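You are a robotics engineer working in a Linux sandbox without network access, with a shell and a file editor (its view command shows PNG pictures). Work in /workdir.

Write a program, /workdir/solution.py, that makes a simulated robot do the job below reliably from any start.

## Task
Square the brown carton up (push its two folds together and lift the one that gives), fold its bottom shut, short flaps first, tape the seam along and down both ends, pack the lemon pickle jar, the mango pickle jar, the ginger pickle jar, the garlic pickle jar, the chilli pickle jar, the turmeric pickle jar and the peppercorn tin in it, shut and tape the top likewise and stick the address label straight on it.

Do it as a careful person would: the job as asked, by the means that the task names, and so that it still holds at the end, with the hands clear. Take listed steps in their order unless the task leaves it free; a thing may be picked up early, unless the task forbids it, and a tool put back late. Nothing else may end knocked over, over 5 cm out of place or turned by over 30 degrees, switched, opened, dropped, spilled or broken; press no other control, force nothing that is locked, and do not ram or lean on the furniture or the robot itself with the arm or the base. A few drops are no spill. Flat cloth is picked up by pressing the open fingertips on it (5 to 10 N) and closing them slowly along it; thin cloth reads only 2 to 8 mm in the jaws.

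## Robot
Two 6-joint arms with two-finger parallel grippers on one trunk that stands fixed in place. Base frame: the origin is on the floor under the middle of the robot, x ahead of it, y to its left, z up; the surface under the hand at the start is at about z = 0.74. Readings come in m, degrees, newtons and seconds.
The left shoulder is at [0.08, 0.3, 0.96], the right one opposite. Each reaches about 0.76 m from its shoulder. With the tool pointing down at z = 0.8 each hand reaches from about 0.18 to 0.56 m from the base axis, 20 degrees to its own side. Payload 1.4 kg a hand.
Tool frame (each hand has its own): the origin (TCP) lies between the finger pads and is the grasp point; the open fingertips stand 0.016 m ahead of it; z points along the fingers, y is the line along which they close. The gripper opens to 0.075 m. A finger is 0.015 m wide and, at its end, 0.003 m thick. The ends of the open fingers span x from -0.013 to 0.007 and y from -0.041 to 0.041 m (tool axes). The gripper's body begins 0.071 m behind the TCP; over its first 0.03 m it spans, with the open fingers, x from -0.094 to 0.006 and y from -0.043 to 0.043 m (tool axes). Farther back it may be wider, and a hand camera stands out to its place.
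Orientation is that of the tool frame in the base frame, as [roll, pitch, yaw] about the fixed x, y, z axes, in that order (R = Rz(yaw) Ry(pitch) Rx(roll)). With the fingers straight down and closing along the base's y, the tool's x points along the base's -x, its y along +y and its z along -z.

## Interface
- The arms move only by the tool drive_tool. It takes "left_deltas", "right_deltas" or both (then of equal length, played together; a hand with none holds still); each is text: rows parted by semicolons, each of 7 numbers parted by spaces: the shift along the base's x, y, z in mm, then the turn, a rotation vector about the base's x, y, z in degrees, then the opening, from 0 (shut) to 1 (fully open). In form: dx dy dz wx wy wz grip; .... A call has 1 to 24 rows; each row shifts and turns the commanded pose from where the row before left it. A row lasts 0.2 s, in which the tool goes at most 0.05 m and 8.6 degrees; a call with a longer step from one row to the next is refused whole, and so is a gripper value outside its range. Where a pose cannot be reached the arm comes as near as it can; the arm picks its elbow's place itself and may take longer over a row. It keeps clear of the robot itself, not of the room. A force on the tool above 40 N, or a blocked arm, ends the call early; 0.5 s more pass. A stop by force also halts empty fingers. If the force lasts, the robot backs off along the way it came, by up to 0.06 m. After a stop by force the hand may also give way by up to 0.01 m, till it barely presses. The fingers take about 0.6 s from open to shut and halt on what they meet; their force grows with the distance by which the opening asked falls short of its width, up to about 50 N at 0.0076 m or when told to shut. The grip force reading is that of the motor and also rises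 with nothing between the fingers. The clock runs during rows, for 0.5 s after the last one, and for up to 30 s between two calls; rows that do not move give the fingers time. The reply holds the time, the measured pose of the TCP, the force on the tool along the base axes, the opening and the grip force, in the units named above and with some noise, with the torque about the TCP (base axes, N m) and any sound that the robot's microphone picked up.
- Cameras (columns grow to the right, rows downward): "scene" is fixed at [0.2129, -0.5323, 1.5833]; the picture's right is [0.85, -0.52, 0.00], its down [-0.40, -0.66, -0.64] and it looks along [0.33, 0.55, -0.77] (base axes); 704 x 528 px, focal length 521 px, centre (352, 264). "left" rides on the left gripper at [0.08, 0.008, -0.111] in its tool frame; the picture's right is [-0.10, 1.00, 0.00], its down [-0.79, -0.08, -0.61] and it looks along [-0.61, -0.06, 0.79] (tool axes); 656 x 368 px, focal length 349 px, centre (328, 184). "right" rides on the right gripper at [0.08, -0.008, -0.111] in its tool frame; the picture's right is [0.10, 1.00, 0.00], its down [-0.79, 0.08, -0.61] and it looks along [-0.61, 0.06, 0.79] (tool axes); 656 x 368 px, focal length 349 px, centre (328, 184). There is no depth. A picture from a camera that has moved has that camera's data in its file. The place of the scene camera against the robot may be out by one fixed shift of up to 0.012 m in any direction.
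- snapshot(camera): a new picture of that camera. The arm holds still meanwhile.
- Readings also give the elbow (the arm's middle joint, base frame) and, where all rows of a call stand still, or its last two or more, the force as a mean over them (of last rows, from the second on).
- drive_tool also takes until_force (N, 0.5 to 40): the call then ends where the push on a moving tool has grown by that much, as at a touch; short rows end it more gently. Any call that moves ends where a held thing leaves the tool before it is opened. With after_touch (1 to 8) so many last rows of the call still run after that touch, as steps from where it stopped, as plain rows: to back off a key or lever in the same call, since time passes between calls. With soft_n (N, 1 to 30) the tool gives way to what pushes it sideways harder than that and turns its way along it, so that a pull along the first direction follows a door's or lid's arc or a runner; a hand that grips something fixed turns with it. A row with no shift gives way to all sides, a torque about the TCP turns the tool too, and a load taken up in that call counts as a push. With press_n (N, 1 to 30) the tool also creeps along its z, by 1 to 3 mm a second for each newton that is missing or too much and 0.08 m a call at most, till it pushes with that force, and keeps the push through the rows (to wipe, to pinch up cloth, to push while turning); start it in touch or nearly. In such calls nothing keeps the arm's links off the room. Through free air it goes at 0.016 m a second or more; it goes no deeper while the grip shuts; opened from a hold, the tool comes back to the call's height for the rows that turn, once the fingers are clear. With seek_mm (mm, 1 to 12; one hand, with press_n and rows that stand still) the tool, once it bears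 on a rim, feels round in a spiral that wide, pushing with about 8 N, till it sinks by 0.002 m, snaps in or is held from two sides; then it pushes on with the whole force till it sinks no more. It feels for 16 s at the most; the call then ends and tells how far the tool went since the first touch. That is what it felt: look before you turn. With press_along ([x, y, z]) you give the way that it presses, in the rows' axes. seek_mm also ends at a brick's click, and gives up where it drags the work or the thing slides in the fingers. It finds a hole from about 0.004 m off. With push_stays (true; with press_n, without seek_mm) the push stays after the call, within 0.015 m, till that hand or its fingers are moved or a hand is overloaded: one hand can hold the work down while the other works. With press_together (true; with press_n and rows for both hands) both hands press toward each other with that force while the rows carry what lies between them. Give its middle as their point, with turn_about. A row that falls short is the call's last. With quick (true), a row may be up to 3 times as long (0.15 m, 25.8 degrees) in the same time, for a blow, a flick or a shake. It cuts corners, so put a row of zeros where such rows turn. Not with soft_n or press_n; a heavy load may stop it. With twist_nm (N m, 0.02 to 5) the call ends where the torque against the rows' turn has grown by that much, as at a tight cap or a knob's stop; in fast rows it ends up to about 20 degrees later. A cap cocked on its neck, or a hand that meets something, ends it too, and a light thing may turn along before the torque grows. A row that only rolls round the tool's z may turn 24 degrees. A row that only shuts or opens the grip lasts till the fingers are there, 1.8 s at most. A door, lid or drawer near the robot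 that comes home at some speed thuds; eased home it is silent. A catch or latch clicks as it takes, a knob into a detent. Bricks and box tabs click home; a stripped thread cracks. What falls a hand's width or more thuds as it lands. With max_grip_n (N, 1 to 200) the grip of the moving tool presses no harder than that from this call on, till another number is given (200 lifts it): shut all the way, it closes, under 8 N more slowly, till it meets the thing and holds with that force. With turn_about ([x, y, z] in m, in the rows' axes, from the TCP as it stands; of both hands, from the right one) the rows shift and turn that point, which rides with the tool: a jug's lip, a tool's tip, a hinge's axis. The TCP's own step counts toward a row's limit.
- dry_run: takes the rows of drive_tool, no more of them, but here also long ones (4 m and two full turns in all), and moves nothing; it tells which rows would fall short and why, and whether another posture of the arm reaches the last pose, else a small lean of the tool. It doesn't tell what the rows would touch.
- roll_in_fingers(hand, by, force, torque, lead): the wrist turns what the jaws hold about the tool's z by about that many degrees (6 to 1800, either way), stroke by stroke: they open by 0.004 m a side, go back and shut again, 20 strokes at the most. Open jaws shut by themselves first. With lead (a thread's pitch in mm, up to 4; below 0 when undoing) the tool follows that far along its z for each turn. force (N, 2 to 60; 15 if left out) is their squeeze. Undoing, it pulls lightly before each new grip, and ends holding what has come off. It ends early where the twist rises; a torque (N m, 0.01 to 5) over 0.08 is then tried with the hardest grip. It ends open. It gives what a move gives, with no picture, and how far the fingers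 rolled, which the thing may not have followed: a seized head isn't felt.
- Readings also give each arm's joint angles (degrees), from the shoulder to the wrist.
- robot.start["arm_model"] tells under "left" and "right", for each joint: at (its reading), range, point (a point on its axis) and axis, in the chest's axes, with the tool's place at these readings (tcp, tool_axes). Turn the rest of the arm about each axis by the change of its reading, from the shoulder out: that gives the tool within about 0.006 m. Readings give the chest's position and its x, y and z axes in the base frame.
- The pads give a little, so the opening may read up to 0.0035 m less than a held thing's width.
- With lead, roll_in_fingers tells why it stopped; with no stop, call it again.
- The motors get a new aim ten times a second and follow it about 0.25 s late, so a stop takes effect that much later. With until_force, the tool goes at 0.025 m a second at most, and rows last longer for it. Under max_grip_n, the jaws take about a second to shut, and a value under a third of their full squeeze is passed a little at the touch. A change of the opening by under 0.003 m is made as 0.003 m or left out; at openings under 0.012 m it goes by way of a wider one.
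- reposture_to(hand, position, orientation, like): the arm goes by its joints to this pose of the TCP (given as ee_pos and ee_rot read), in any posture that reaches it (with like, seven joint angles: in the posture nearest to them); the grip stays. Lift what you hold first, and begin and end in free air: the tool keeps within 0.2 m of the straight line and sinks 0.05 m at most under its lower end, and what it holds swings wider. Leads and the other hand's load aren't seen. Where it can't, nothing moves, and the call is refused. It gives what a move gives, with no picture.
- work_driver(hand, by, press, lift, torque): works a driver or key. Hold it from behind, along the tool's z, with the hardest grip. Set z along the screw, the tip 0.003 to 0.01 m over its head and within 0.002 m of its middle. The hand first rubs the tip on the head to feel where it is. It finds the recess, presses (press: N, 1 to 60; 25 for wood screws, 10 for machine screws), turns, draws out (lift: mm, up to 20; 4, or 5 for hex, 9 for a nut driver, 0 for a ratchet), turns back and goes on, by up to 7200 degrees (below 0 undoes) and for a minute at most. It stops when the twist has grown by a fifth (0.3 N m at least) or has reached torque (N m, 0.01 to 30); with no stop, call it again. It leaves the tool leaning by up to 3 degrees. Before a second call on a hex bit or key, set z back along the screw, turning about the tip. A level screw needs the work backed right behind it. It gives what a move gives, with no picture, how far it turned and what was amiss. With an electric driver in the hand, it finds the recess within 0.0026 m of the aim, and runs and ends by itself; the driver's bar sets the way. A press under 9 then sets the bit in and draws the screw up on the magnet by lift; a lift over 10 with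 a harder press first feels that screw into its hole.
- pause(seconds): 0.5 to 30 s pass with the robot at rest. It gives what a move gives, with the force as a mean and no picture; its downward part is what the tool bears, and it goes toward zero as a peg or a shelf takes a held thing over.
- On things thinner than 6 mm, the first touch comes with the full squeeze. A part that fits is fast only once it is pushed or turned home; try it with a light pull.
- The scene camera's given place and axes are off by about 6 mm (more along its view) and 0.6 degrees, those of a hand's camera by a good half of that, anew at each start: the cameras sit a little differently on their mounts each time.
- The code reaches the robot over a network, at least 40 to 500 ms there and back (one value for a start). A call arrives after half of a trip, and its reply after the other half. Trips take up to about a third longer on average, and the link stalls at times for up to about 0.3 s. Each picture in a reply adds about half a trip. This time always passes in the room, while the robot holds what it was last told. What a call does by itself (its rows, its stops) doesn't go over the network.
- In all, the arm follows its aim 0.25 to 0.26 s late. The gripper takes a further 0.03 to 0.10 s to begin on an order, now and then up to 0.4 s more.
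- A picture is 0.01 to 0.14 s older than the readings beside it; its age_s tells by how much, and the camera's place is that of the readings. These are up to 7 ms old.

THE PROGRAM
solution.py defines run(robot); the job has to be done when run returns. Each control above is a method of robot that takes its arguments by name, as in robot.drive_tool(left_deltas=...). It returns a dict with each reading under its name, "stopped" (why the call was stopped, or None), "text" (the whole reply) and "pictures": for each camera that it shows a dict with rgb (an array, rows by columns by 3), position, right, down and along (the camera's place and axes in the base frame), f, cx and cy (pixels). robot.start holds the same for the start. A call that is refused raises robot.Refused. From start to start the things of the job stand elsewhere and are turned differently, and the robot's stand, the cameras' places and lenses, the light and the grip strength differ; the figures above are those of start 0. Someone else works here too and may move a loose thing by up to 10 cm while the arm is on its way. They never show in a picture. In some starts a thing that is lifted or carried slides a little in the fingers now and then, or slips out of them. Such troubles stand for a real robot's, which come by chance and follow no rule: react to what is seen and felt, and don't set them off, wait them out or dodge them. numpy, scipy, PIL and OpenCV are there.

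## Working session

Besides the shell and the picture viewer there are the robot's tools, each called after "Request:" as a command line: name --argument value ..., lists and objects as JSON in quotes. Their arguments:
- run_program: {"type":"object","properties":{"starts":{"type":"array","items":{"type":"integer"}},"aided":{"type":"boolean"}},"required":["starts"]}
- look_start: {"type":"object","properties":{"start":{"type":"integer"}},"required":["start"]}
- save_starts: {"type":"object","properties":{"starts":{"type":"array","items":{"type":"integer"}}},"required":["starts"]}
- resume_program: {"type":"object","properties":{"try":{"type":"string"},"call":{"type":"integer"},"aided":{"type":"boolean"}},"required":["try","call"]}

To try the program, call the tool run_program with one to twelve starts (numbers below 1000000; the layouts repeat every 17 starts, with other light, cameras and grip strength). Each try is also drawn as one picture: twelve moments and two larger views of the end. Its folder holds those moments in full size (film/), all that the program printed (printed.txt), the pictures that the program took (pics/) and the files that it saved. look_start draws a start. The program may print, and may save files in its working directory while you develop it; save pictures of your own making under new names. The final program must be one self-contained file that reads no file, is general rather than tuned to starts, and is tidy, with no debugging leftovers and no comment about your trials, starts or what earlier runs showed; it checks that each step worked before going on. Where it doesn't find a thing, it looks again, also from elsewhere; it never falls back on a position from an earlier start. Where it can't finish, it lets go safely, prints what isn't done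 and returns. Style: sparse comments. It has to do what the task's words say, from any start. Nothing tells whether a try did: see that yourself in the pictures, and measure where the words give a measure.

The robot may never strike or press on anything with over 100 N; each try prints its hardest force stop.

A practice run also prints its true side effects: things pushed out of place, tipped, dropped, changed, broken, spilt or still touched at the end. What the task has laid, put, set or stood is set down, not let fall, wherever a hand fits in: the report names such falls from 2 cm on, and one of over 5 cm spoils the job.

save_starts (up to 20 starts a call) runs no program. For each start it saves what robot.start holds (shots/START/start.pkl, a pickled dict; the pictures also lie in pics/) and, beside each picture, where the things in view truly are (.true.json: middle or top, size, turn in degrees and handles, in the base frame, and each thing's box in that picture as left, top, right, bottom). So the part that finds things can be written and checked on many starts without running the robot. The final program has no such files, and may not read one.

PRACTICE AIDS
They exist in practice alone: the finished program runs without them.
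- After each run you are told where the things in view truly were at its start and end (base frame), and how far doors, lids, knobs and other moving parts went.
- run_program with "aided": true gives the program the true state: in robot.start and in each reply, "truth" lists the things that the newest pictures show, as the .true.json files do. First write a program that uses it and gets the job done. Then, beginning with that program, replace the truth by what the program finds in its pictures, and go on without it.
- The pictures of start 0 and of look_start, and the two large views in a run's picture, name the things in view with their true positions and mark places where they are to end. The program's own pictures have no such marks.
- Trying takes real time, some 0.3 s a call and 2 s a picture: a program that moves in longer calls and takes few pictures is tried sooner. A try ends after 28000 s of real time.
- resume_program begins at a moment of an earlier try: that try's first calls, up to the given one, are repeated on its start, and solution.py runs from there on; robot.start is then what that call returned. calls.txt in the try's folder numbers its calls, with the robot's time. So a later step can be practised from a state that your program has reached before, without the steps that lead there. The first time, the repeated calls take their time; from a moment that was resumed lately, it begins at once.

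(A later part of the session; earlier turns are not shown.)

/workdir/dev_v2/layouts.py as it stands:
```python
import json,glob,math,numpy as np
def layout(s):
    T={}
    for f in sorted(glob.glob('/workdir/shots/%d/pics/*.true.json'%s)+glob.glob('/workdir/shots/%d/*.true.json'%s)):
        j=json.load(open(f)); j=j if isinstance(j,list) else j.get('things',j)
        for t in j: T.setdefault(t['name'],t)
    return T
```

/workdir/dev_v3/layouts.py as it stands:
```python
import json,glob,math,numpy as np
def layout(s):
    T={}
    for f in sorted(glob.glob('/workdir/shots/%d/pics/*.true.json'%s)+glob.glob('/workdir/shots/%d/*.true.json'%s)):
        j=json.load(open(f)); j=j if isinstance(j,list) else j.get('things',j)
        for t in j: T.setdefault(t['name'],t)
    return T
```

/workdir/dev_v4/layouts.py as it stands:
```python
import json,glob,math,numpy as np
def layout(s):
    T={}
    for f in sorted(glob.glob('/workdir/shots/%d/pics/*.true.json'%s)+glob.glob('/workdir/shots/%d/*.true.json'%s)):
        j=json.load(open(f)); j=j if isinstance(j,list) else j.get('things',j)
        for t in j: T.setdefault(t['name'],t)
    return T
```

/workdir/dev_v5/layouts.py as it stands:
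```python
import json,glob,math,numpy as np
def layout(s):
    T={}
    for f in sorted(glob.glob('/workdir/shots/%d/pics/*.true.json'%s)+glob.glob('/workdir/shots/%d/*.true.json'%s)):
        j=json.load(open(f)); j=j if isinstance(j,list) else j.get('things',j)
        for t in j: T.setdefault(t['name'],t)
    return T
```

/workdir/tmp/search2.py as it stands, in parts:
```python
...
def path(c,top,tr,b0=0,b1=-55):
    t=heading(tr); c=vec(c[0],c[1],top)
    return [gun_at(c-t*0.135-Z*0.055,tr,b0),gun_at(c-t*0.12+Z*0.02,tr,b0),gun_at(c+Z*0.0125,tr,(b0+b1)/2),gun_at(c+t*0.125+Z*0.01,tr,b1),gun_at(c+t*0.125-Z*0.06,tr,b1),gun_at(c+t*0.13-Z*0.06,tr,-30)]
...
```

```bash
cd /workdir/dev; sed -n 1,330p job.py
```

```text
from eyes import *


class Goods(Eyes):
    """Moving the jars and the tin."""

    def way_to(self, hand, name, lean, top=None, avoid=()):
        others = [other for key, other in self.jars.items() if key != name] + list(avoid)
        return jar_grip(hand, self.jars[name] if top is None else top, lean, -0.005 if name == TIN and not lean else 0.003, others, self.furniture())

    def take(self, hand, name, lean):
        """Lifts one of the goods and returns the tool's height over its foot, or None if it has to be tried anew."""
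        top, path = self.jars[name], self.way_to(hand, name, lean)[1]
        self.travel({hand: path[0]}, grip={hand: 1}, rest=1)
        view = self.look(hand)
        seen = lid_near(view, name, top)
        self.report('lid', name, seen, top, lean)
        if name not in self.note_lids(view) and seen is None and name not in self.note_lids(self.look('scene')):
            self.find_jar(name)
            self.travel({hand: path[0]}, grip={hand: 1})
        shift = (self.jars[name] if seen is None else seen) - top
        if np.linalg.norm(shift) > 0.018 or self.way_to(hand, name, lean)[0] < 0.3:
            return None
        bias = shift + self.settle(hand, path[1].shifted(shift), 1)
        self.go({hand: path[2].shifted(bias)}, speed=0.08)
        self.jaws(hand, 0, 30)
        height = self.pose[hand].p[2] - TABLE
        self.undo = lambda: self.put(hand, name, path, top, height)
        try:
            self.go({hand: [loaded(hand, path[2].shifted(bias + up * Z), 2 * Z) for up in (0.01, 0.09)]}, speed=0.07, rest=1)
        except Trouble:
            if self.width[hand] > 0.035:
                raise
        if self.width[hand] < 0.035:
            self.undo = None
            self.jaws(hand, 1)
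            return None
        del self.jars[name]
        self.held[hand] = moved(Pose(r=path[2].r.T), np.array([[0, 0, -0.015, 0.027], [0, 0, 0.025 - height, 0.03]]))
        return height

    def put(self, hand, name, path, top, height):
        low = Pose(top * vec(1, 1, 0) + (TABLE + height) * Z, path[2].r)
        self.travel({hand: low.shifted(0.1 * Z)})
        bias = self.settle(hand, low.shifted(0.02 * Z), 1, 0.15)
        self.go({hand: low.shifted(bias - 0.003 * Z)}, speed=0.05, rest=1)
        self.jaws(hand, 1)
        self.jars[name], self.undo, self.held = top, None, {}
        self.go({hand: [path[1], path[0]]}, speed=0.15)

    def free_places(self, hand, name, avoid):
        """Where a hand may set one of the goods down, the handiest for the left hand first."""
        spots = plane(0.315, 0.63, -0.1, 0.445, TOPS[name], 0.02).reshape(-1, 3)
        others = np.array([top for key, top in self.jars.items() if key != name] + list(avoid) + [self.jars[name]])
        room = np.linalg.norm((spots[:, None] - others)[..., :2], axis=2).min(1)
        blocks = self.furniture() + (self.reserved if hand == L else [])
        clear = clearance(spots[:, None] * vec(1, 1, 0) + (TABLE + 0.01) * Z, np.zeros(1), blocks) > 0.04
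        reach = np.linalg.norm((spots - foot(L))[:, :2], axis=1)
        cost = 3 * np.maximum(reach - 0.46, 0) + np.maximum(0.085 - room, 0) + 0.2 * np.abs(spots[:, 1] - 0.4) - 0.2 * reach
        good = clear & (room > 0.066) & (reach < 0.62)
        return spots[good][np.argsort(cost[good])]

    def relocate(self, name, then=None, avoid=(), hands=(L, R)):
        """Moves one of the goods to a free place, where it can `then` be taken at that lean; False if there is no way."""
        for hand, lean in itertools.product(hands, LEANS):
            if self.way_to(hand, name, lean)[0] > 0.45:
                for top in self.free_places(hand, name, avoid)[:60]:
                    merit, path = self.way_to(hand, name, lean, top)
                    if merit > 0.55 and (then is None or self.way_to(L, name, then, top)[0] > 0.6):
                        self.travel({OTHER[hand]: WATCH[OTHER[hand]]})
                        height = self.take(hand, name, lean)
                        if height:
                            self.put(hand, name, path, top, height)
                        return True
        return False

    def make_way(self, name):
        """Moves the neighbour that most hinders the left hand on its way to one of the goods."""
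        top = self.jars[name]
        lane = [top + d * unit((foot(L) - top) * vec(1, 1, 0)) for d in (0.03, 0.07, 0.11, 0.15)]
        for other in sorted(set(self.jars) - {name}, key=lambda other: np.linalg.norm(self.jars[other] - lane[1])):
            if self.relocate(other, avoid=lane, hands=[L]):
                return
        raise Trouble('there is no room to take the %s' % name)

    def tidy(self, *zones):
        """Moves the goods out of these blocks, and from where the carton is to be worked on."""
        self.reserved = [beyond(0.11 * Y, -Y), (level(*PACKING[:2], TABLE, PACKING[2]), vec(0.13, 0.1, 1)), *zones]
        for _ in range(20):
            names = [name for name, top in self.jars.items() if clearance(top[None], np.zeros(1), self.reserved) < 0.033]
            if not names:
                return
            names.sort(key=lambda name: -np.linalg.norm(self.jars[name] - foot(L)))
            if not any(self.relocate(name, hands=[hand]) for hand in (L, R) for name in names):
                self.make_way(names[-1])
        raise Trouble('the goods stay in the way')

    def fetch(self, name, lean):
        if name not in self.jars:
            self.find_jar(name)
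        for _ in range(10):
            if self.way_to(L, name, lean)[0] > 0.45:
                height = self.take(L, name, lean)
                if height:
                    return height
            elif not self.relocate(name, lean):
                self.make_way(name)
        raise Trouble('the %s cannot be taken' % name)

    def stow(self, name, x, y, lean, camera):
        """Sets one of the goods into the carton, passing the flaps nearer to its middle."""
        height, box = self.fetch(name, lean), self.carton.frame

        def over(x, y, z):
            return Pose((box @ vec(x, y, 0)) * vec(1, 1, 0) + (z + height) * Z, down(bearing(box.r @ -camera), lean))

        inward = 0.85 * x, 0.7 * y
        self.travel({L: over(*inward, 0.94)})
        self.go({L: over(*inward, 0.85)}, speed=0.12)
        bias = self.settle(L, over(x, y, 0.832))
        self.go({L: over(x, y, max(FLOOR, 0.814 - height - 0.0003 * lean)).shifted(bias)}, speed=0.06, rest=1)
        self.report('stow', name, self.pose[L].p[2] - height, x, y)
        if self.width[L] < 0.035 or self.pose[L].p[2] - height > FLOOR + 0.022:
            self.go({L: [over(x, y, 0.832), over(*inward, 0.85), over(*inward, 0.94)]}, speed=0.12)
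            raise Trouble('the %s does not reach the floor of the carton' % name)
        self.jaws(L, (self.width[L] + 0.011) / 0.075)
        self.undo, self.held = None, {}
        self.packed.append(name)
        self.go({L: [over(x, y, 0.79).shifted(bias), over(*inward, 0.83), over(*inward, 0.89)]}, speed=0.12)


class Folding(Goods):
    """Squaring, turning and folding the carton."""

    def square(self):
        """The flat carton only gives to a push that meets the free fold right at its crease, 9 mm over the table."""
        pad = vec(-0.003, -0.0375, 0.016)

        def hands(angle, force=0.0, off=0.0, lift=0.0, weight=0.0):
            """The left fingertips stop one fold; a pad of the right hand takes the other fold round its arc."""
            base, a = self.carton.frame, math.radians(angle)
            turn, late, aside = base.r @ rot(Z, -90), np.clip((angle - 80) / 20, 0, 1), np.clip((base @ (HALF_L * X))[0] - 0.35, -0.035, 0)
            stop = base @ vec(HALF_L + 0.014, aside, lift + level_of[L])
            fold = base @ vec(0.014 - HALF_L - off - 2 * HALF_W * math.cos(a), aside, 2 * HALF_W * math.sin(a) + lift + level_of[R])
            left = eased(L, tip_pose(stop, turn @ rot(X, -35 - 0.08 * min(angle, 80)) @ down()))
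            right = eased(R, tip_pose(fold, turn @ rot(Y, -25 * late) @ rot(X, 25 - 22 * late) @ down(), pad), 8, pad)
            push = force * unit(stop - fold)
            return {L: loaded(L, left, -0.8 * push * vec(1, 1, 0) - 3 * Z * (force > 0)), R: loaded(R, right, push - weight * Z)}

        def arc(start, end, force, sides=(L, R), rest=1, **more):
            poses = [hands(angle, force, **more) for angle in np.linspace(start, end, 2 + int(abs(end - start) / 5))[1:]]
            self.go({h: [pose[h] for pose in poses] for h in sides}, speed=0.08, rest=rest)
            self.report('arc', end, np.linalg.norm(self.tip(L) - self.pose[R] @ pad), self.tip(L)[2], (self.pose[R] @ pad)[2])
            return np.linalg.norm(self.tip(L) - self.pose[R] @ pad)

        def buckle(height):
            self.go(hands(0, off=0.032, lift=0.014))
            self.go(hands(0, off=0.032, lift=-0.008), speed=0.022, rest=1)
            level_of[L], crease = self.tip(L)[2] - TABLE, min(TABLE + 0.005, (self.pose[R] @ pad)[2]) + height
            level_of[R] = crease - TABLE - 0.001
            for _ in range(5):
                self.go(hands(0, off=0.026), speed=0.05)
                self.go(hands(0, 2), speed=0.04, rest=1)
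                miss = crease - (self.pose[R] @ pad)[2]
                self.report('miss', miss, crease)
                if abs(miss) < 0.0016:
                    break
                level_of[R] += 0.7 * miss
            level_of[R] -= 0.002
            if arc(0, 0, 8) > 0.365 and min(arc(0, 8, 18), arc(8, 14, 24), arc(14, 25, 18)) > 0.345:
                if 0.328 < arc(25, 45, 12) < 0.358:
                    return True
            self.go({h: self.pose[h] for h in (L, R)}, speed=0.08)
            self.go({R: [self.pose[R].shifted(-0.01 * self.carton.frame.r[:, 0] - (self.pose[R] @ pad - TABLE - 0.025) * Z), hands(0, off=0.032, lift=0.025)[R]]}, speed=0.08)
            return False

        def drag(way):
            """Slides the flat carton away from the tape gun under the right pad."""
            steps = ((0, 0, 0.03, 0), (0, 0, 0.012, 5), (4, way, 0.012, 6), (0, way, 0.04, 0))
            self.travel({R: hands(0, off=-0.17, lift=0.05)[R]}, grip={R: 1})
            self.go({R: [hands(0, force, -0.17 - gone, lift, weight)[R] for force, gone, lift, weight in steps]}, speed=0.04)
            self.carton = self.carton.moved(self.carton.place + way * heading(self.carton.place[2]))

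        heights = [0.0085, 0.007, 0.01, 0.0085]
        for _ in range(8):
            frame, angle, level_of = self.carton.frame, self.carton.angles[0], {L: 0.0, R: 0.0}
            self.tidy((frame, vec(0.225, 0.13, 1)), (frame @ Pose((0.2, -0.035, 0)), vec(0.05, 0.04, 1)))
            balls = hand_balls(hands(angle, off=0.032)[R], 0.075)
            room = clearance(balls[:, :3], balls[:, 3], [gun_block(self.gun)])
            if room < 0.008 and angle < 12:
                drag(0.02 - room)
                continue
            before = self.carton
            self.travel(hands(angle, off=0.032, lift=0.1), grip={L: 0, R: 1}, rest=1)
            if not self.fit_carton([self.look(name) for name in (L, R, 'scene')], [before]):
                self.watch(before.folded(40))
            elif self.carton.near(before.place, 0.015, 5) and angle >= 12:
                self.go(hands(angle, off=0.032))
                arc(angle, angle, 8)
                break
            elif self.carton.near(before.place, 0.015, 5) and heights and buckle(heights.pop(0)):
                angle = 45
                break
        else:
            raise Trouble('the flat carton does not give')
        for end, force in ((60, 8), (80, 5)):
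            if end > angle:
                arc(angle, end, force)
                angle = end
        arc(angle, 102, 3, [R], weight=12)
        self.go({L: [self.aim[L].shifted(self.carton.frame.r @ v) for v in (vec(0.03, 0, 0.12), vec(0.12, 0.03, 0.22))]})
        arc(102, 140, 0, [R], 15, weight=14)
        arc(140, 100, 0, [R], lift=0.008)
        self.go({R: self.aim[R].shifted(self.carton.frame.r @ vec(-0.1, 0, 0.04))})
        self.carton = self.carton.folded(85)
        self.watch(self.carton, self.carton.folded(45))
        if not 72 < self.carton.angles[0] < 108:
            raise Trouble('the carton does not stay square')

    def stand_up(self):
        """The left hand takes the upper near flap and stands the tube on its far end."""
        if self.carton.stance == LYING:
            goal, angle = Carton(BOTTOM_UP, BOTTOM_WORK), math.radians(self.carton.angles[0])
            tube = self.carton.frame @ level(-2 * HALF_W * math.cos(angle), 0, HALF_W * (2 * math.sin(angle) - 1), -90)
            path = max((tipping(tube, goal.frame, skew) for skew in (48, 40, 56, 64, 72)), key=lambda path: min(ease_of(L, path), 1))
            self.travel({L: path[0]}, grip={L: 0.9})
            self.go({L: path[1]}, speed=0.1, rest=1)
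            self.go({L: path[2]}, grip={L: 0}, speed=0.03, rest=2)
            self.report('flap', self.width[L])
            if self.width[L] < 0.0015:
                raise Trouble('the flap is not in the jaws')
            self.guesses.append(goal)
            self.go({L: path[3:-2]}, speed=0.12, turn=25, rest=1)
            self.go({L: path[-2:]}, speed=0.08, turn=25, rest=1)
            self.jaws(L, 0.4)
            self.go({L: [path[-1].shifted(-0.06 * path[-1].r[:, 2]), path[-1].shifted(0.05 * Z - 0.08 * path[-1].r[:, 2])]}, speed=0.12)
            self.carton = goal
            self.watch()
        if self.carton.stance != BOTTOM_UP:
            raise Trouble('the carton has not come to stand')
        self.shift(BOTTOM_WORK)

    def shift(self, place):
        """The left hand slides the open carton by its near short flap, unless it stands well enough."""
        hold = tip_pose(vec(HALF_L - 0.002, 0, FLAP - 0.04), tool_axes(-Z, Y))
        for _ in range(3):
            if self.carton.near(np.array(place), 0.016, 7):
                return
            box, goal = self.carton.frame, self.carton.moved(place)
            edge = flap_frame(box, X, self.carton.angles[0]) @ vec(0, FLAP, 0)
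            self.travel({L: Pose(edge + 0.036 * Z, (box @ hold).r)}, grip={L: 0.8})
            self.go({L: [Pose(edge - 0.005 * Z, (box @ hold).r), (box @ hold).shifted(0.006 * Z)]}, speed=0.1)
            self.jaws(L, 0)
            self.guesses.append(goal)
            self.settle(L, (goal.frame @ hold).shifted((self.pose[L].p - (box @ hold).p) * Z), speed=0.08)
            self.go({L: self.pose[L].shifted(0.005 * Z)}, grip={L: 0.5}, rest=1)
            self.go({L: self.aim[L].shifted(0.06 * Z)})
            self.carton = goal
            self.watch()
        raise Trouble('the carton does not come to its place')

    def on_flap(self, hand, flap, angle, reach=0.066, off=0.004, force=0.0, tip=TIP):
        """The command that sets a fingertip on a flap, given as its wall's normal, a place along it and the tool's axes."""
        out, along, axes = flap
        frame = flap_frame(self.carton.frame, out, angle)
        pose = eased(hand, tip_pose(frame @ vec(along, reach, off), axes, tip), 12, tip)
        return loaded(hand, pose, -force * unit(frame.r[:, 2] + 0.5 * Z * abs(out[1])))

    def fold_short(self):
        """Bends both short flaps far into the empty carton, so that they stay about level."""
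        def at(h, angle, reach, off=0.005):
            axes = down(self.carton.place[2] + 90 + 90 * SIDE[h], np.interp(angle, (60, 110, 163), (30, 26, 13)))
            return self.on_flap(h, (X * SIDE[h], 0, axes), angle, reach, off, np.clip(0.04 * angle, 0, 6))

        start = dict(zip((L, R), np.minimum(self.carton.angles, 0)))
        self.travel({h: at(h, start[h], 0.1, 0.025) for h in (L, R)}, grip={L: 0, R: 0})
        steps = ((15, 0.066), (40, 0.066), (65, 0.066), (90, 0.06), (110, 0.06), (135, 0.054), (163, 0.05))
        self.go({h: [at(h, start[h], 0.066, 0.022)] + [at(h, *step) for step in steps] for h in (L, R)}, speed=0.1, rest=4)
        self.go({h: [at(h, *step) for step in steps[-2:1:-1]] + [at(h, 50, 0.11)] for h in (L, R)}, speed=0.15)
        self.carton = self.carton.folded(90, 90, *self.carton.angles[2:])
        self.watch(self.carton)
        if min(self.carton.angles[:2]) < 65:
            raise Trouble('a short flap stands up again')

    def pinching(self, out, angle, back=0.0, force=0.0):
        """The left tool's command that holds a long flap by its near end, with the carton pressed down against the crease's stiffness."""
        box, along = self.carton.frame, -out[1] * X
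        pinch = tip_pose((0.083 + back) * along + 0.042 * Y, tool_axes(-0.42 * Y - 0.91 * along, along))
        return loaded(L, eased(L, flap_frame(box, out, angle) @ pinch, 6), -force * Z, box @ vec(0.06, 0, 0))

    def roll_in(self, out):
        """Turns a long flap inward by the wrist; a push from the side would only shove the carton away."""
        start = self.carton.angle_of(out)
        self.travel({L: self.pinching(out, start, 0.06)}, grip={L: 0.7})
        self.go({L: self.pinching(out, start)}, speed=0.1, rest=1)
        self.jaws(L, 0)
        self.report('flap', self.width[L])
        if self.width[L] < 0.0015:
            raise Trouble('the flap is not in the jaws')
        self.go({L: [self.pinching(out, angle, force=6 - angle / 60) for angle in np.linspace(start, 72, 7)]}, turn=25, rest=1)
        self.carton = self.carton.with_flap(out, 70)

    def crease(self, out):
        """The right fingertips take a long flap over from the left hand and press it flat, so that it comes only half way up again."""
        flap = out, 0.02 * out[1], down(self.carton.place[2] - 78, 20)
        self.travel({R: self.on_flap(R, flap, 70, 0.062, 0.06)}, grip={R: 0})
        self.go({R: [self.on_flap(R, flap, 70, 0.062, 0.02), self.on_flap(R, flap, 72, 0.062, force=6)]}, speed=0.08)
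        self.go({L: self.pinching(out, 71)}, grip={L: 0.15})
        self.go({L: self.pinching(out, 71, 0.055)}, speed=0.1)
        self.go({R: [self.on_flap(R, flap, 80, 0.06, force=8), self.on_flap(R, flap, 92, 0.058, force=10)]}, speed=0.06, rest=4)
        self.go({R: [self.on_flap(R, flap, 58, 0.062, force=1), self.on_flap(R, flap, 40, off=0.01), self.on_flap(R, flap, 40, 0.08, 0.06)]}, speed=0.1)
        self.carton = self.carton.with_flap(out, 48)

    def check_folds(self):
        self.watch(self.carton)
        if min(self.carton.angles[2:]) < 32 or min(self.carton.angles[:2]) < 25:
            raise Trouble('the flaps do not stay folded')

    def fold_long(self):
        for out in (-Y, Y):
            if self.carton.angle_of(out) < 38:
                self.roll_in(out)
                self.crease(out)
        self.check_folds()

    def fold_top(self):
        """The goods keep the short flaps from being creased, so the right jaws hold both down till a long flap lies on them."""
        self.shift(TOP_WORK)
        seam, pad = self.carton.place[2], vec(-0.003, -0.0385, 0.016)
        near, far = (X, -0.012, down(seam + 180, 62)), (-X, -0.04, down(seam - 90, 12))
```

```bash
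cd /workdir/dev; sed -n 331,650p job.py
```

```text
        first, second = np.minimum(self.carton.angles[:2], 5)
        self.travel({L: self.on_flap(L, near, first, 0.06, 0.03), R: self.on_flap(R, far, second, 0.11, 0.03, tip=pad)}, grip={L: 0, R: 1})
        self.go({L: self.on_flap(L, near, first, 0.06, 0.01), R: self.on_flap(R, far, second, 0.062, 0.02, tip=pad)}, speed=0.1)
        bias = np.zeros(3)
        for a, b in ((20, 12), (45, 30), (75, 50), (101, 70), (101, 78), (101, 80)):
            self.go({L: self.on_flap(L, near, a, 0.06 - 0.0001 * a, force=4), R: self.on_flap(R, far, b, 0.069, force=4, tip=pad).shifted(bias)}, speed=0.08)
            bias += 0.6 * (self.on_flap(R, far, b, 0.069, tip=pad).p - self.pose[R].p) * vec(1, 1, 0)
        self.go({R: [self.on_flap(R, far, 93, 0.069, force=4, tip=pad).shifted(0.7 * bias),
                     self.on_flap(R, far, 100, 0.069, force=10, tip=pad).shifted(0.5 * bias)]}, speed=0.08, rest=1)
        self.go({L: [self.on_flap(L, near, 80, 0.05, 0.01), self.on_flap(L, near, 60, 0.04, 0.04)]}, speed=0.1)
        self.report('pressed')
        self.carton = self.carton.folded(90, 90, *self.carton.angles[2:])
        self.guesses.append(self.carton)
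        self.roll_in(-Y)
        self.go({R: self.pose[R].shifted(0.08 * Z - 0.02 * self.pose[R].r[:, 2])}, speed=0.12)
        self.crease(-Y)
        self.fold_long()

    def stand_on_end(self):
        """A finger pad of each hand pinches the long walls at one upper corner and lifts it till the carton stands on its other end."""
        box, goal = self.carton.frame, self.carton.moved(TURNING).frame
        axes, pads = {L: (112, 60, 270), R: (-84, 60, 90)}, {L: vec(-0.003, 0.0375, 0.016), R: vec(-0.003, -0.0375, 0.016)}
        bias = {h: 0.008 * Z for h in axes}

        def hands(t, x, z, off=0.0, push=12.0):
            at, poses = box.toward(goal, t), {}
            for h, (toward, lean, spin) in axes.items():
                point = at @ vec(x, -SIDE[h] * (HALF_W + off), z)
                pose = eased(h, tip_pose(point, hand_axes(bearing(at.r[:, 0]) + toward, lean, spin), pads[h]), 8, pads[h])
                poses[h] = loaded(h, pose, SIDE[h] * push * at.r[:, 1], point).shifted(bias[h])
            return poses

        self.travel(hands(0, 0.072, -0.034, 0.03, 0), grip={L: 1, R: 1})
        for h in axes:
            miss = box @ vec(0.072, 0, -0.034) - self.pose[h] @ pads[h]
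            bias[h] = bias[h] + 0.7 * box.r @ (box.r.T @ miss * vec(1, 0, 1))
        self.go(hands(0, 0.072, -0.034, push=0), speed=0.08)
        self.go(hands(0, 0.072, -0.034), speed=0.08)
        self.guesses.append(Carton(ON_END, TURNING))
        for step in ((0.2, 0.07, -0.005), (0.6, 0.04, 0.035), (1, 0, 0.072), (1, -0.015, 0.04), (1, -0.022, 0.005)):
            self.go(hands(*step), speed=0.08)
        self.go(hands(1, -0.022, 0.008, 0.03, 0), speed=0.08)
        rim = sum(self.pose[h] @ pads[h] for h in axes) / 2 + (WALL - 0.034) * goal.r[:, 0]
        self.carton = Carton(ON_END, (*rim[:2], TURNING[2]))
        self.go({h: self.aim[h].shifted(-0.03 * self.aim[h].r[:, 2]) for h in axes})
        self.watch(self.carton)

    def set_upright(self):
        """The right hand takes the near long flap of the carton that stands on its end, and turns the opening up."""
        rim, goal = self.carton.frame, Carton(UPRIGHT, TURNING)

        def hold(skew, along):
            return tip_pose(vec(along, HALF_W - 0.002, FLAP - 0.022), tool_axes(rot(Y, -skew) @ -Z, -X))

        def turned(t, lift):
            r = rot(Z, self.carton.place[2] * (1 - t) + 108 * t) @ rot(Y, 90 * (1 - t))
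            middle = (rim @ (-Z * WALL / 2)) * (1 - t) + vec(0.45, -0.03, 0) * t
            return Pose((middle - r @ Z * WALL / 2) * vec(1, 1, 0) + Z * (TABLE + HALF_L * math.cos(t * math.pi / 2) + lift), r) @ Pose(WALL * Z)

        grip = hold(35, -0.035)
        self.travel({R: (rim @ grip).shifted(0.05 * rim.r[:, 2] + 0.012 * Z)}, grip={R: 0.9})
        self.go({R: (rim @ grip).shifted(0.008 * Z)}, speed=0.08)
        self.jaws(R, 0)
        self.report('flap', self.width[R])
        if self.width[R] < 0.0015:
            raise Trouble('the flap is not in the jaws')
        self.guesses += [goal, goal.moved((0.45, -0.03, 108))]
        self.go({R: [turned(t, 0.014) @ grip for t in np.linspace(0, 1, 7)] + [turned(1, 0.003) @ grip]}, speed=0.1, turn=25)
        self.jaws(R, 0.3)
        self.go({R: turned(1, 0.006) @ hold(0, -0.02)})
        self.jaws(R, 0)
        self.go({R: goal.frame.shifted(0.004 * Z) @ hold(0, -0.02)}, speed=0.08, turn=25, rest=1)
        self.jaws(R, 0.5)
        self.go({R: self.aim[R].shifted(0.05 * Z)})
        self.carton = goal
        self.watch()

    def turn_over(self):
        if self.carton.stance == BOTTOM_UP:
            self.stand_on_end()
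        if self.carton.stance == ON_END:
            self.set_upright()
        if self.carton.stance != UPRIGHT:
            raise Trouble('the carton has not turned over')

    def pack(self):
        self.tidy()
        self.shift(PACKING)
        for name, slot in zip(GOODS, SLOTS):
            if name not in self.packed:
                self.stow(name, *slot)
                self.watch()


def tipping(tube, goal, skew):
    """The left tool's poses that come up to the lying tube (x along its axis) and stand it on its far end."""
    hinge = vec(-WALL / 2, 0.03, HALF_W - 0.002)
    flat = Pose(hinge - 0.058 * X, tool_axes(heading(-skew), heading(90 - skew)))
    bent, grip = flat.turned(rot(Y, 22), hinge), flat.turned(rot(Y, 22))
    path = [tube @ grip.shifted(vec(-0.05, -0.05, 0.005)), tube @ grip]
    for t in np.linspace(0, 1, 10):
        a = math.radians(90 * t)
        height = TABLE + (FLAP + WALL / 2) * math.sin(a) + HALF_W * math.cos(a) + (0.012 if t else 0)
        yaw = bearing(tube.r[:, 0]) * (1 - t) + (bearing(goal.r[:, 0]) - 90) * t
        carton = Pose(tube.toward(goal, t).p * vec(1, 1, 0) + height * Z, rot(Z, yaw) @ rot(Y, 90 * t))
        path.append(carton @ bent)
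    return path + [carton.shifted(-0.014 * Z) @ pose for pose in (bent, flat)]


def ease_of(hand, poses, blocks=()):
    """How well a hand gets through these poses: 1 or more is with room to spare, 0 just not."""
    balls = np.vstack([hand_balls(pose, 0.04) for pose in poses])
    return min(min(ik(hand, pose)[1] for pose in poses) / 8, clearance(balls[:, :3], balls[:, 3], [TRUNK, *blocks]) / 0.02)


class Job(Folding):
    """Taping and labelling, and getting out of trouble."""

    undo = gun_home = None

    def take_gun(self, grip):
        for _ in range(3):
            before = self.gun
            self.travel({R: (before @ grip).shifted(0.075 * Z)}, grip={R: 1}, rest=1)
            self.find_gun([self.look(R), self.look('scene')], before)
            if np.linalg.norm(self.gun.p - before.p) < 0.02 and angle_between(self.gun.r, before.r) < 10:
                bias = self.settle(R, (self.gun @ grip).shifted(0.04 * Z), 1) * vec(1, 1, 0)
                self.go({R: (self.gun @ grip).shifted(bias)}, speed=0.1, rest=2)
                self.jaws(R, 0)
                self.report('handle', self.width[R])
                if not 0.017 < self.width[R] < 0.027:
                    raise Trouble('the handle of the tape gun is not in the jaws')
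                return
        raise Trouble('the tape gun does not stay in its place')

    def lay_gun(self, gun, grip):
        self.undo = None
        self.go({R: (gun @ grip).shifted(0.03 * Z)}, speed=0.12)
        self.go({R: (gun @ grip).shifted(0.005 * Z)}, speed=0.05, rest=2)
        self.jaws(R, 0.7)
        self.gun, self.held = gun, {}
        self.go({R: (gun @ grip).shifted(0.08 * Z)})

    def move_gun(self, goal):
        for _ in range(3):
            self.take_gun(TURN_GRIP)
            self.gun_home = self.gun_home or self.gun
            self.go({R: (self.gun @ TURN_GRIP).shifted(0.03 * Z)}, speed=0.12)
            self.lay_gun(goal, TURN_GRIP)
            self.find_gun([self.look(R), self.look('scene')], goal)
            if np.linalg.norm(self.gun.p - goal.p) < 0.025 and angle_between(self.gun.r, goal.r) < 12:
                return
        raise Trouble('the tape gun does not come to lie right')

    def ready_gun(self):
        """Turns the gun on the table till the wrist can take it the way it is held for taping."""
        if ik(R, self.gun @ TAPE_GRIP)[1] < 6:
            home = (self.gun_home or self.gun).p
            point = home + vec(0.03, np.clip(-0.47 - home[1], -0.08, -0.04), 0)
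            self.move_gun(level(*point, bearing(point - foot(R)) + 80))

    def return_gun(self):
        self.move_gun(self.gun_home)

    def hold_seam(self):
        """The left hand's open fingertips press both long flaps down near their near end."""
        hold = tip_pose(self.carton.frame @ vec(0.075, 0, 0.002), down(self.carton.place[2] + 180, 30))
        self.travel({L: hold.shifted(0.08 * Z)}, grip={L: 1})
        hold = hold.shifted((self.aim[L].p - self.pose[L].p) * vec(1, 1, 0))
        self.go({L: [hold.shifted(0.035 * Z), loaded(L, hold.shifted(0.015 * Z), -8 * Z), loaded(L, hold, -18 * Z)]}, speed=0.05, rest=2)
        self.go({L: self.aim[L]}, grip={L: 0.6}, rest=2)
        self.report('hold', self.tip(L))
        if self.tip(L)[2] > self.carton.frame.p[2] + 0.018:
            raise Trouble('the long flaps do not go down')

    def roll_tape(self):
        """Rolls up the far end wall, along the seam and down the near one, finding each edge by how the roller gives."""
        box, seam, bias = self.carton.frame, self.carton.place[2], np.zeros(3)

        def roll(x, z, tilt, push=(0, 0, 0), free=(0, 0.4, 0), speed=0.05):
            self.go({R: gun_command(gun_at(box @ (vec(x, 0, z) + bias), seam, tilt), box.r @ vec(*push))}, speed=speed, turn=25)
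            at = box.inv() @ (self.pose[R] @ HOLD.inv() @ ROLLER)
            bias[:] = np.clip(bias + free * (vec(x, 0, z) - at), -0.02, 0.02)
            self.report('roll', x, z, at)
            return at

        at = roll(-0.17, -0.04, 3, speed=0.1)
        for x in np.arange(-0.16, -0.08, 0.01):
            last, at = at, roll(x, -0.05, 3, free=(0, 0.4, 0.4))
            if x - at[0] > 0.012 and at[0] - last[0] < 0.004:
                break
        wall = roll(at[0], -0.035, 3, (5, 0, 0), (0, 0.4, 0.3))[0]
        for z in np.arange(-0.015, 0.04, 0.008):
            at = roll(wall, z, 3, (4 if z < 0 else 3, 0, 0), (0, 0.4, 0.3))
            if at[0] > wall + 0.016:
                break
        else:
            at = roll(wall + 0.03, 0.03, 3)
        bias[2] = 0
        top = roll(max(at[0], wall + 0.028), 0.01, 0, (0, 0, -4))[2] - 0.004
        roll(-0.05, top, -10, (0, 0, -5))
        self.report('view')
        side = tip_pose(box @ vec(0.07, -0.058, 0.004), hand_axes(seam + 137, 72, 5))
        self.go({L: self.pose[L].shifted(0.03 * Z)}, speed=0.15)
        self.go({L: side.shifted(0.03 * Z)}, grip={L: 0})
        self.go({L: loaded(L, side, -18 * Z)}, speed=0.08)
        for x, tilt in ((-0.01, -22), (0.03, -34), (0.065, -44), (0.09, -52)):
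            at = roll(x, top, tilt, (0, 0, -5))
        top = at[2]
        for x in max(at[0], 0.085) + np.arange(0.008, 0.085, 0.008):
            at = roll(x, top, -55, (2, 0, -5))
            if at[2] < top - 0.008:
                break
        for k in range(5):
            at = roll(at[0] + 0.004 * k + 0.002, top - 0.028, -57, (0, 0, -1))
            if at[2] < top - 0.02:
                break
        wall = roll(at[0] - 0.012, top - 0.026, -58, (-5, 0, 0))[0]
        roll(wall, top - 0.026, -58, (-6, 0, 0))
        roll(wall, top - 0.068, -58, (-6, 0, -2))
        roll(wall, top - 0.068, -34, (-5, 0, 0))
        roll(wall + 0.028, top - 0.063, -35)
        self.go({L: self.pose[L].shifted(vec(0, 0.08, 0.05))})
        roll(wall + 0.028, 0.06, -25, speed=0.1)
        roll(0, 0.08, -25, speed=0.15)

    def tape(self):
        self.ready_gun()
        self.take_gun(TAPE_GRIP)
        rest, self.gun, self.held[R] = self.gun, None, moved(HOLD.inv(), GUN_BALLS)
        above = (rest @ TAPE_GRIP).shifted(0.16 * Z)

        def put_back():
            self.travel({R: above})
            self.lay_gun(rest, TAPE_GRIP)

        self.undo = put_back
        self.go({R: above}, speed=0.1)
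        self.travel({R: gun_command(gun_at(self.carton.frame @ vec(-0.18, 0, -0.01), self.carton.place[2], 3))}, rest=1)
        self.report('gun up')
        self.hold_seam()
        self.heard = ''
        self.roll_tape()
        self.carton = self.carton.folded(90, 90, 90, 90)
        self.guesses.append(self.carton)
        put_back()
        self.watch()
        if 'snap' not in self.heard or min(self.carton.angles[2:]) < 75:
            raise Trouble('the tape does not hold the seam')

    def stick_label(self):
        def axes(toward, dip):
            return hand_axes(toward, 90 - dip, -90)

        box, seam = self.carton.frame, self.carton.place[2]
        self.travel({R: viewing(R, self.label.p + vec(-0.22, -0.04, 0.26), self.label.p, -X)}, grip={R: 0}, rest=1)
        self.find_label([self.look(R), self.look('scene')])
        way = self.label.r[:, 0]
        grip = tip_pose(self.label @ (-0.039 * X), axes(bearing(way), 28))
        self.travel({R: grip.shifted(-0.05 * way + 0.02 * Z)}, grip={R: 0.5})
        grip = grip.shifted(self.settle(R, grip.shifted(-0.04 * way)))
        self.go({R: grip}, speed=0.05, rest=1)
        self.jaws(R, 0)
        self.go({R: grip.shifted(-0.13 * way + 0.045 * Z)}, speed=0.05)
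        self.go({R: self.aim[R].shifted(0.06 * Z)})
        self.report('label up')
        self.held[R] = np.array([[0, y, z, 0.04] for y in (-0.01, 0.01) for z in (0.04, 0.09)])

        def over(x, z):
            return tip_pose(box @ vec(x, 0.034, z), axes(seam + 180, 20))

        self.travel({R: over(0.05, 0.09)})
        bias = self.settle(R, over(0.038, 0.075))
        self.go({R: [over(x, z).shifted(bias) for x, z in ((0.038, 0.055), (0.046, 0.04), (0.052, 0.025), (0.056, 0.008))]}, speed=0.04)
        self.go({R: over(0.056, 0.014).shifted(bias)}, grip={R: 0.2}, speed=0.03, rest=3)
        self.held = {}
        self.go({R: [over(0.125, 0.014).shifted(bias), over(0.125, 0.08)]}, speed=0.05)
        self.report('label down')

    def smooth_label(self):
        box, seam = self.carton.frame, self.carton.place[2]
        for y in (0.034, 0.012, 0.056):
            stroke = [eased(R, tip_pose(box @ vec(x, y, 0.001), down(seam - 90, 30))) for x in (-0.045, 0, 0.048)]
            self.travel({R: stroke[0].shifted(0.03 * Z)}, grip={R: 0})
            self.go({R: [stroke[0]] + [loaded(R, pose, -6 * Z) for pose in stroke] + [stroke[-1].shifted(0.03 * Z)]}, speed=0.06)
        self.watch()

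    def recover(self):
        """Sets down what is held, lets go and draws both hands clear."""
        held = [h for h in (L, R) if self.undo and self.width[h] > 0.015 and not self.grip[h]]
        for h in (L, R):
            self.go({h: self.pose[h]}, grip={} if h in held else {h: max(0.4, min(1, self.width[h] / 0.075 + 0.15))})
        self.go({h: self.aim[h].shifted(max(0.0, min(0.08, 1.05 - self.aim[h].p[2])) * Z - 0.03 * self.aim[h].r[:, 2]) for h in (L, R)}, speed=0.1)
        for h in (L, R):
            self.place(h, self.aim[h])
        if held:
            self.undo()
        self.undo, self.held = None, {}
        if self.guesses:
            self.watch()

    def attempt(self, step):
        for _ in range(3):
            try:
                step(self)
                return True
            except (Trouble, self.robot.Refused) as trouble:
                print('Trouble:', trouble)
            try:
                self.recover()
            except (Trouble, self.robot.Refused) as trouble:
                print('Trouble:', trouble)
        return False


STEPS = [('look the table over', Job.survey), ('square the carton up', Job.square), ('stand it bottom up', Job.stand_up),
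         ('lay the tape gun ready', Job.ready_gun), ('fold the short bottom flaps', Job.fold_short), ('fold the long bottom flaps', Job.fold_long),
         ('tape the bottom', Job.tape), ('turn the carton over', Job.turn_over), ('pack the goods', Job.pack), ('fold the top', Job.fold_top),
         ('tape the top', Job.tape), ('put the tape gun back', Job.return_gun), ('stick the label on', Job.stick_label),
         ('smooth the label down', Job.smooth_label)]
```

```bash
cd /workdir; sed -n '/== 8/,$p' runs/093_start6/notes.txt | cut -c1-170; cat tmp/ov.py | head -40; cat tmp/w.py | head -50; python - <<'E'
import sys; sys.path.insert(0,'/workdir/dev')
from layouts import *
for n,t in layout(6).items():
    if 'jar' in n or 'tin' in n: print(n,t.get('size'))
E
```

```text
== 8 pack the goods: call 301 t 497
#312 carton upright [372, 42] [141.   3.   6.   2.   8.] share 0.96 ERR [-4, 5] -0.0 true [-1.  1. -0.  0.]
#314 lid lemon  lean 35 was [-3, 4] now [-2, 2]
#323 stow lemon pickle jar 0.7579 -0.077 0
#329 carton upright [370, 43] [140.   5.   6.   2.   8.] share 0.95 ERR [-6, 7] -0.8 true [-1. -1. -0.  0.]
#331 lid mango  lean 0 was [-4, 4] now None
#349 stow mango pickle jar 0.7515 0.077 0
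#355 carton upright [370, 43] [140.   5.   6.   2.   9.] share 0.95 ERR [-6, 7] -0.6 true [-1. -1. -0.  0.]
#357 lid ginger lean 0 was [-1, 4] now [-1, 5]
#368 stow ginger pickle jar 0.7522 -0.039 0.047
#374 carton upright [371, 41] [140.   4.   6.   1.   9.] share 0.95 ERR [-5, 4] -1.7 true [-1. nan -0.  0.]
#376 lid garlic lean 0 was [-1, 4] now [-3, 3]
#387 stow garlic pickle jar 0.7494 -0.039 -0.047
#393 carton upright [371, 42] [140.   3.   7.   1.   8.] share 0.94 ERR [-5, 4] -1.5 true [-1. nan -0.  0.]
#395 lid chilli lean 0 was [-7, 5] now [-3, 3]
#405 stow chilli pickle jar 0.7481 0.039 0.047
#411 carton upright [371, 40] [140.   3.   6.   1.   8.] share 0.94 ERR [-4, 2] -1.5 true [-1. nan -0.  0.]
#413 lid turmer lean 0 was [-11, 2] now [-2, 3]
#423 stow turmeric pickle jar 0.7543 0.039 -0.047
#429 carton upright [371, 40] [140.   3.   7.   1.   7.] share 0.94 ERR [-5, 4] -1.6 true [-1. -1. -0.  0.]
#432 lid pepper lean 36 was [-4, 2] now [-2, 5]
#445 lid pepper lean 0 was [-11, 2] now None
#461 stow peppercorn tin 0.7798 0.002 0
!! #462 the peppercorn tin does not reach the floor of the carton [421, 125]
from w import *
def fits(run):
    out=[];f=open('/workdir/runs/%s/fits.pkl'%run,'rb')
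    while True:
        try: out.append(pickle.load(f))
        except EOFError: return out
def views_of(r,fit):
    vs=[]
    for n,pose,us in zip(*fit[:3]):
        v=r.view(n); v.pose=pose; v.usable=np.unpackbits(us)[:v.usable.size].reshape(v.usable.shape).astype(np.float32); vs.append(v)
    return vs
def draw(v,cartons):
    im=Image.fromarray((v.rgb*(0.6+0.4*v.usable[...,None])).astype(np.uint8)); im=im.resize((im.width*2,im.height*2)); d=ImageDraw.Draw(im)
    for c,col in cartons:
        for q in c.quads:
            p=v.project(q)*2+0.5; d.line([tuple(x) for x in np.r_[p,p[:1]]],fill=col)
    return im
if __name__=='__main__':
    run=sys.argv[1]; r=Run(run); F=fits(run); fit=min(F,key=lambda f:abs(f[0][-1]-int(sys.argv[2]))); vs=views_of(r,fit); st=fit[3][-1][0]
    t=np.nan_to_num(true_carton(fit[-1],st)); c=Carton(st,t[:3],t[3:]); print(t); fs=[]
    for k,v in enumerate(vs):
        im=draw(v,[(c,'lime')]); p=v.project(c.frame.p)*2; im.crop((p[0]-330,p[1]-300,p[0]+330,p[1]+300)).save('ov%d.png'%k); fs.append('ov%d.png'%k)
    mont(fs,'m.png',3,0.8)
import sys,glob,time,json,pickle,os,re
sys.path.insert(0,'/workdir/dev');sys.path.insert(0,'/workdir/tmp')
from devtools import *
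from PIL import Image,ImageDraw
from mont import mont
def log(run):
    out=[];f=open('/workdir/runs/%s/log.pkl'%run,'rb')
    while True:
        try: out.append(pickle.load(f))
        except EOFError: return out
def shot(path):
    path=path.replace('.png','');j=json.load(open(path+'.json'));j['rgb']=np.array(Image.open(path+'.png').convert('RGB'));return j
class Run:
    def __init__(s,run,state=None):
        s.run=run; s.log=log(run); st=sorted(glob.glob('/workdir/runs/%s/state_*.pkl'%run),key=os.path.getmtime)
        n,s.d,s.err=pickle.load(open(st[-1],'rb')); s.err={h:np.r_[e,0][:10] for h,e in s.err.items()}; ERROR.update(s.err)
        fs=sorted((f for f in glob.glob('/workdir/runs/%s/pics/*.png'%run) if '/000_' not in f),key=lambda f:int(f.split('/')[-1].split('_')[0])); s.snaps={}; last=None
        ns=[e for e in s.log if e[1]=='snapshot']; fs=fs[len(fs)-len(ns):] if len(fs)>len(ns) else fs; k=0
        for n,name,a,r in s.log:
            if 'clock' in r: last=r
            if name=='snapshot': s.snaps[n]=(fs[k],a['camera'],last,r); k+=1
    def view(s,n):
        ERROR.update(s.err); f,h,last,r=s.snaps[n]; p=shot(f); Q={x:joints_from_reading(x,last[x+'_joint angles']) for x in (L,R)}
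        c=View(h,p,Q.get(h),Q.get(h)); c.truth={t['name']:t for t in r.get('truth',[])}; c.rgb=p['rgb']; c.n=n; c.last=last
        if h!='scene': c.hide_fingers(last[h+'_width'])
        c.correct(ERROR.get(h),s.d['lenses'][h]); c.balance(s.d['casts'][h])
        for x in (L,R):
            if x!=h: c.hide(all_balls(x,fk(x,Q[x]),last[x+'_width']))
        return c
    def show(s,ns,cols=2,scale=0.7): mont([s.snaps[n][0] for n in ns],'/workdir/tmp/m.png',cols,scale)
if __name__=='__main__':
    r=Run(sorted(os.path.basename(d) for d in glob.glob('/workdir/runs/%s'%sys.argv[1]))[-1]); ks=sorted(r.snaps)
    ns=[min(ks,key=lambda k:abs(k-int(a))) for a in sys.argv[4:]]; print(ns); r.show(ns,int(sys.argv[2]),float(sys.argv[3]))
lemon pickle jar [0.05, 0.05, 0.07]
mango pickle jar [0.05, 0.05, 0.07]
ginger pickle jar [0.05, 0.05, 0.07]
garlic pickle jar [0.05, 0.05, 0.07]
chilli pickle jar [0.05, 0.05, 0.07]
turmeric pickle jar [0.05, 0.05, 0.07]
peppercorn tin [0.043, 0.043, 0.052]
```

```bash
cd /workdir; cat tmp/fake.py; cat tmp/ed.py
```

```text
import sys,pickle,time,traceback; sys.path.insert(0,'/workdir/dev')
from job import *
from layouts import layout
np.set_printoptions(precision=3,suppress=True,linewidth=170)
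GUN={0:(.34,-.387),1:(.29,-.437),2:(.34,-.487),5:(.34,-.387),6:(.34,-.387),11:(.34,-.437),13:(.39,-.337),14:(.34,-.387),16:(.39,-.387),4:(.39,-.437),7:(.29,-.437),12:(.39,-.437),10:(.39,-.437),15:(.39,-.337),3:(.34,-.337)}
class Fake:
    class Refused(Exception): pass
    def __init__(s,start):
        st=pickle.load(open('/workdir/shots/%d/start.pkl'%start,'rb')); s.clock=0; s.low=99
        s.p={h:Pose(st[h+'_ee_pos'],Rotation.from_euler('xyz',st[h+'_ee_rot'],degrees=True).as_matrix()) for h in (L,R)}; s.w={L:.075,R:.075}; s.obj={L:0,R:0}; s.start=s.reply()
    def reply(s):
        d={'clock':s.clock,'stopped':None,'text':''}
        for h in (L,R):
            d[h+'_ee_pos']=s.p[h].p; d[h+'_ee_rot']=Rotation.from_matrix(s.p[h].r).as_euler('xyz',degrees=True); d[h+'_joint angles']=reading_from_joints(h,ik(h,s.p[h])[0]); d[h+'_width']=max(s.w[h],s.obj[h])
        return d
    def drive_tool(s,**a):
        rows={h:[np.array(r.split(),float) for r in a[h+'_deltas'].split(';')] for h in (L,R) if h+'_deltas' in a}
        for i in range(len(next(iter(rows.values())))):
            for h in rows:
                r=rows[h][i]; s.p[h]=Pose(s.p[h].p+r[:3]/1000,rexp(np.radians(r[3:6]))@s.p[h].r); s.w[h]=r[6]*.075; s.low=min(s.low,ik(h,s.p[h])[1])
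            s.clock+=.2
        s.clock+=.8
        return s.reply()
    def reposture_to(s,**a): return s.reply()
import job; job.lid_near=lambda v,n,t:t; _loaded=job.loaded
class Sim(Job):
    def __init__(s,start):
        super().__init__(Fake(start)); s.T=layout(start); s.n=start; s.moves=[]
    def survey(s):
        for pair in zip(SURVEY[L][::-1], SURVEY[R]):
            s.travel({h: Pose(point, hand_axes(*axes)) for h, (point, axes) in zip((L, R), pair)}, grip={L: 0, R: 0}, rest=1)
        T=s.T; c=T.get('brown carton') or {'centre':[.43,-.02],'yaw':-85}
        s.carton=Carton(LYING,(*c['centre'][:2],c['yaw']+180),[2]); s.guesses=[s.carton]
        s.jars={n:vec(*T[n]['centre'][:2],TOPS[n]) for n in GOODS}; l=T['address label']
        s.label=level(*l['centre'][:2],LABEL_Z,l['yaw']+90); s.gun=level(*GUN.get(s.n,(.34,-.387)),.769,0); s.fence()
    def look(s,name): return None
    def note_lids(s,view,lost=None): return dict(s.jars)
    def find_gun(s,views,guess=None): pass
    def find_label(s,views): pass
    def fit_carton(s,views,guesses): s.guesses=[s.carton]; return True
    def report(s,*a): pass
    def take(s,hand,name,lean):
        s.robot.obj[hand]=.045; s.moves.append('%s%s%d'%(hand[0].upper()*(hand==R),name[:2],lean)); return super().take(hand,name,lean)
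    def jaws(s,h,g,force=200):
        if g: s.robot.obj[h]=0
        elif force==200: s.robot.obj[h]=.021 if h==R else .003
        super().jaws(h,g,force)
    def square(s):
        job.loaded=lambda h,p,f,point=None: (_loaded(h,p,f), p)[1]
        d=np.linalg.norm
        class N:
            def __getattr__(s_,k): return getattr(np,k)
        try:
            s.sq=True; super().square()
        finally: job.loaded=_loaded; s.sq=False
    sq=False
    def tip(s,h): return super().tip(h)-(0.006*s.carton.frame.r[:,0] if s.sq else 0)
    def stand_up(s): s.robot.obj[L]=.003; super().stand_up()
    def ready_gun(s):
        super().ready_gun(); b=moved(s.gun,GUN_BALLS); s.moves.append("[gun %.0f]"%(1e3*clearance(b[:,:3],b[:,3],s.carton.blocks)))
    def roll_tape(s): super().roll_tape(); s.heard='snap'
def go(n):
    s=Sim(n); t=time.time(); out=[]
    for what,step in STEPS:
        s.robot.low=99
        try: getattr(s,step.__name__)()
        except Trouble as e:
            tb=[f for f in traceback.extract_tb(e.__traceback__) if 'job.py' in f.filename]
            out.append('FAIL %s: %s %s'%(what,e,[f.lineno for f in tb])); break
        if s.robot.low<2: out.append('%s %.0f'%(step.__name__,s.robot.low))
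    return '%d cpu %.0f robot %.0f %s | %s'%(n,time.time()-t,s.robot.clock,' '.join(s.moves),'; '.join(out))
if __name__=='__main__':
    from multiprocessing import Pool
    with Pool(2) as p:
        for r in p.imap(go,[int(a) for a in sys.argv[1:]] or range(17)): print(r,flush=True)
def sub(f,a,b):
    f='/workdir/dev/'+f; s=open(f).read(); assert s.count(a)==1,(f,a,s.count(a)); open(f,'w').write(s.replace(a,b))
def between(f,a,b,new):
    f='/workdir/dev/'+f; s=open(f).read(); assert s.count(a)==1,(f,a,s.count(a)); i=s.index(a); j=s.index(b,i); open(f,'w').write(s[:i]+new+s[j:])
```

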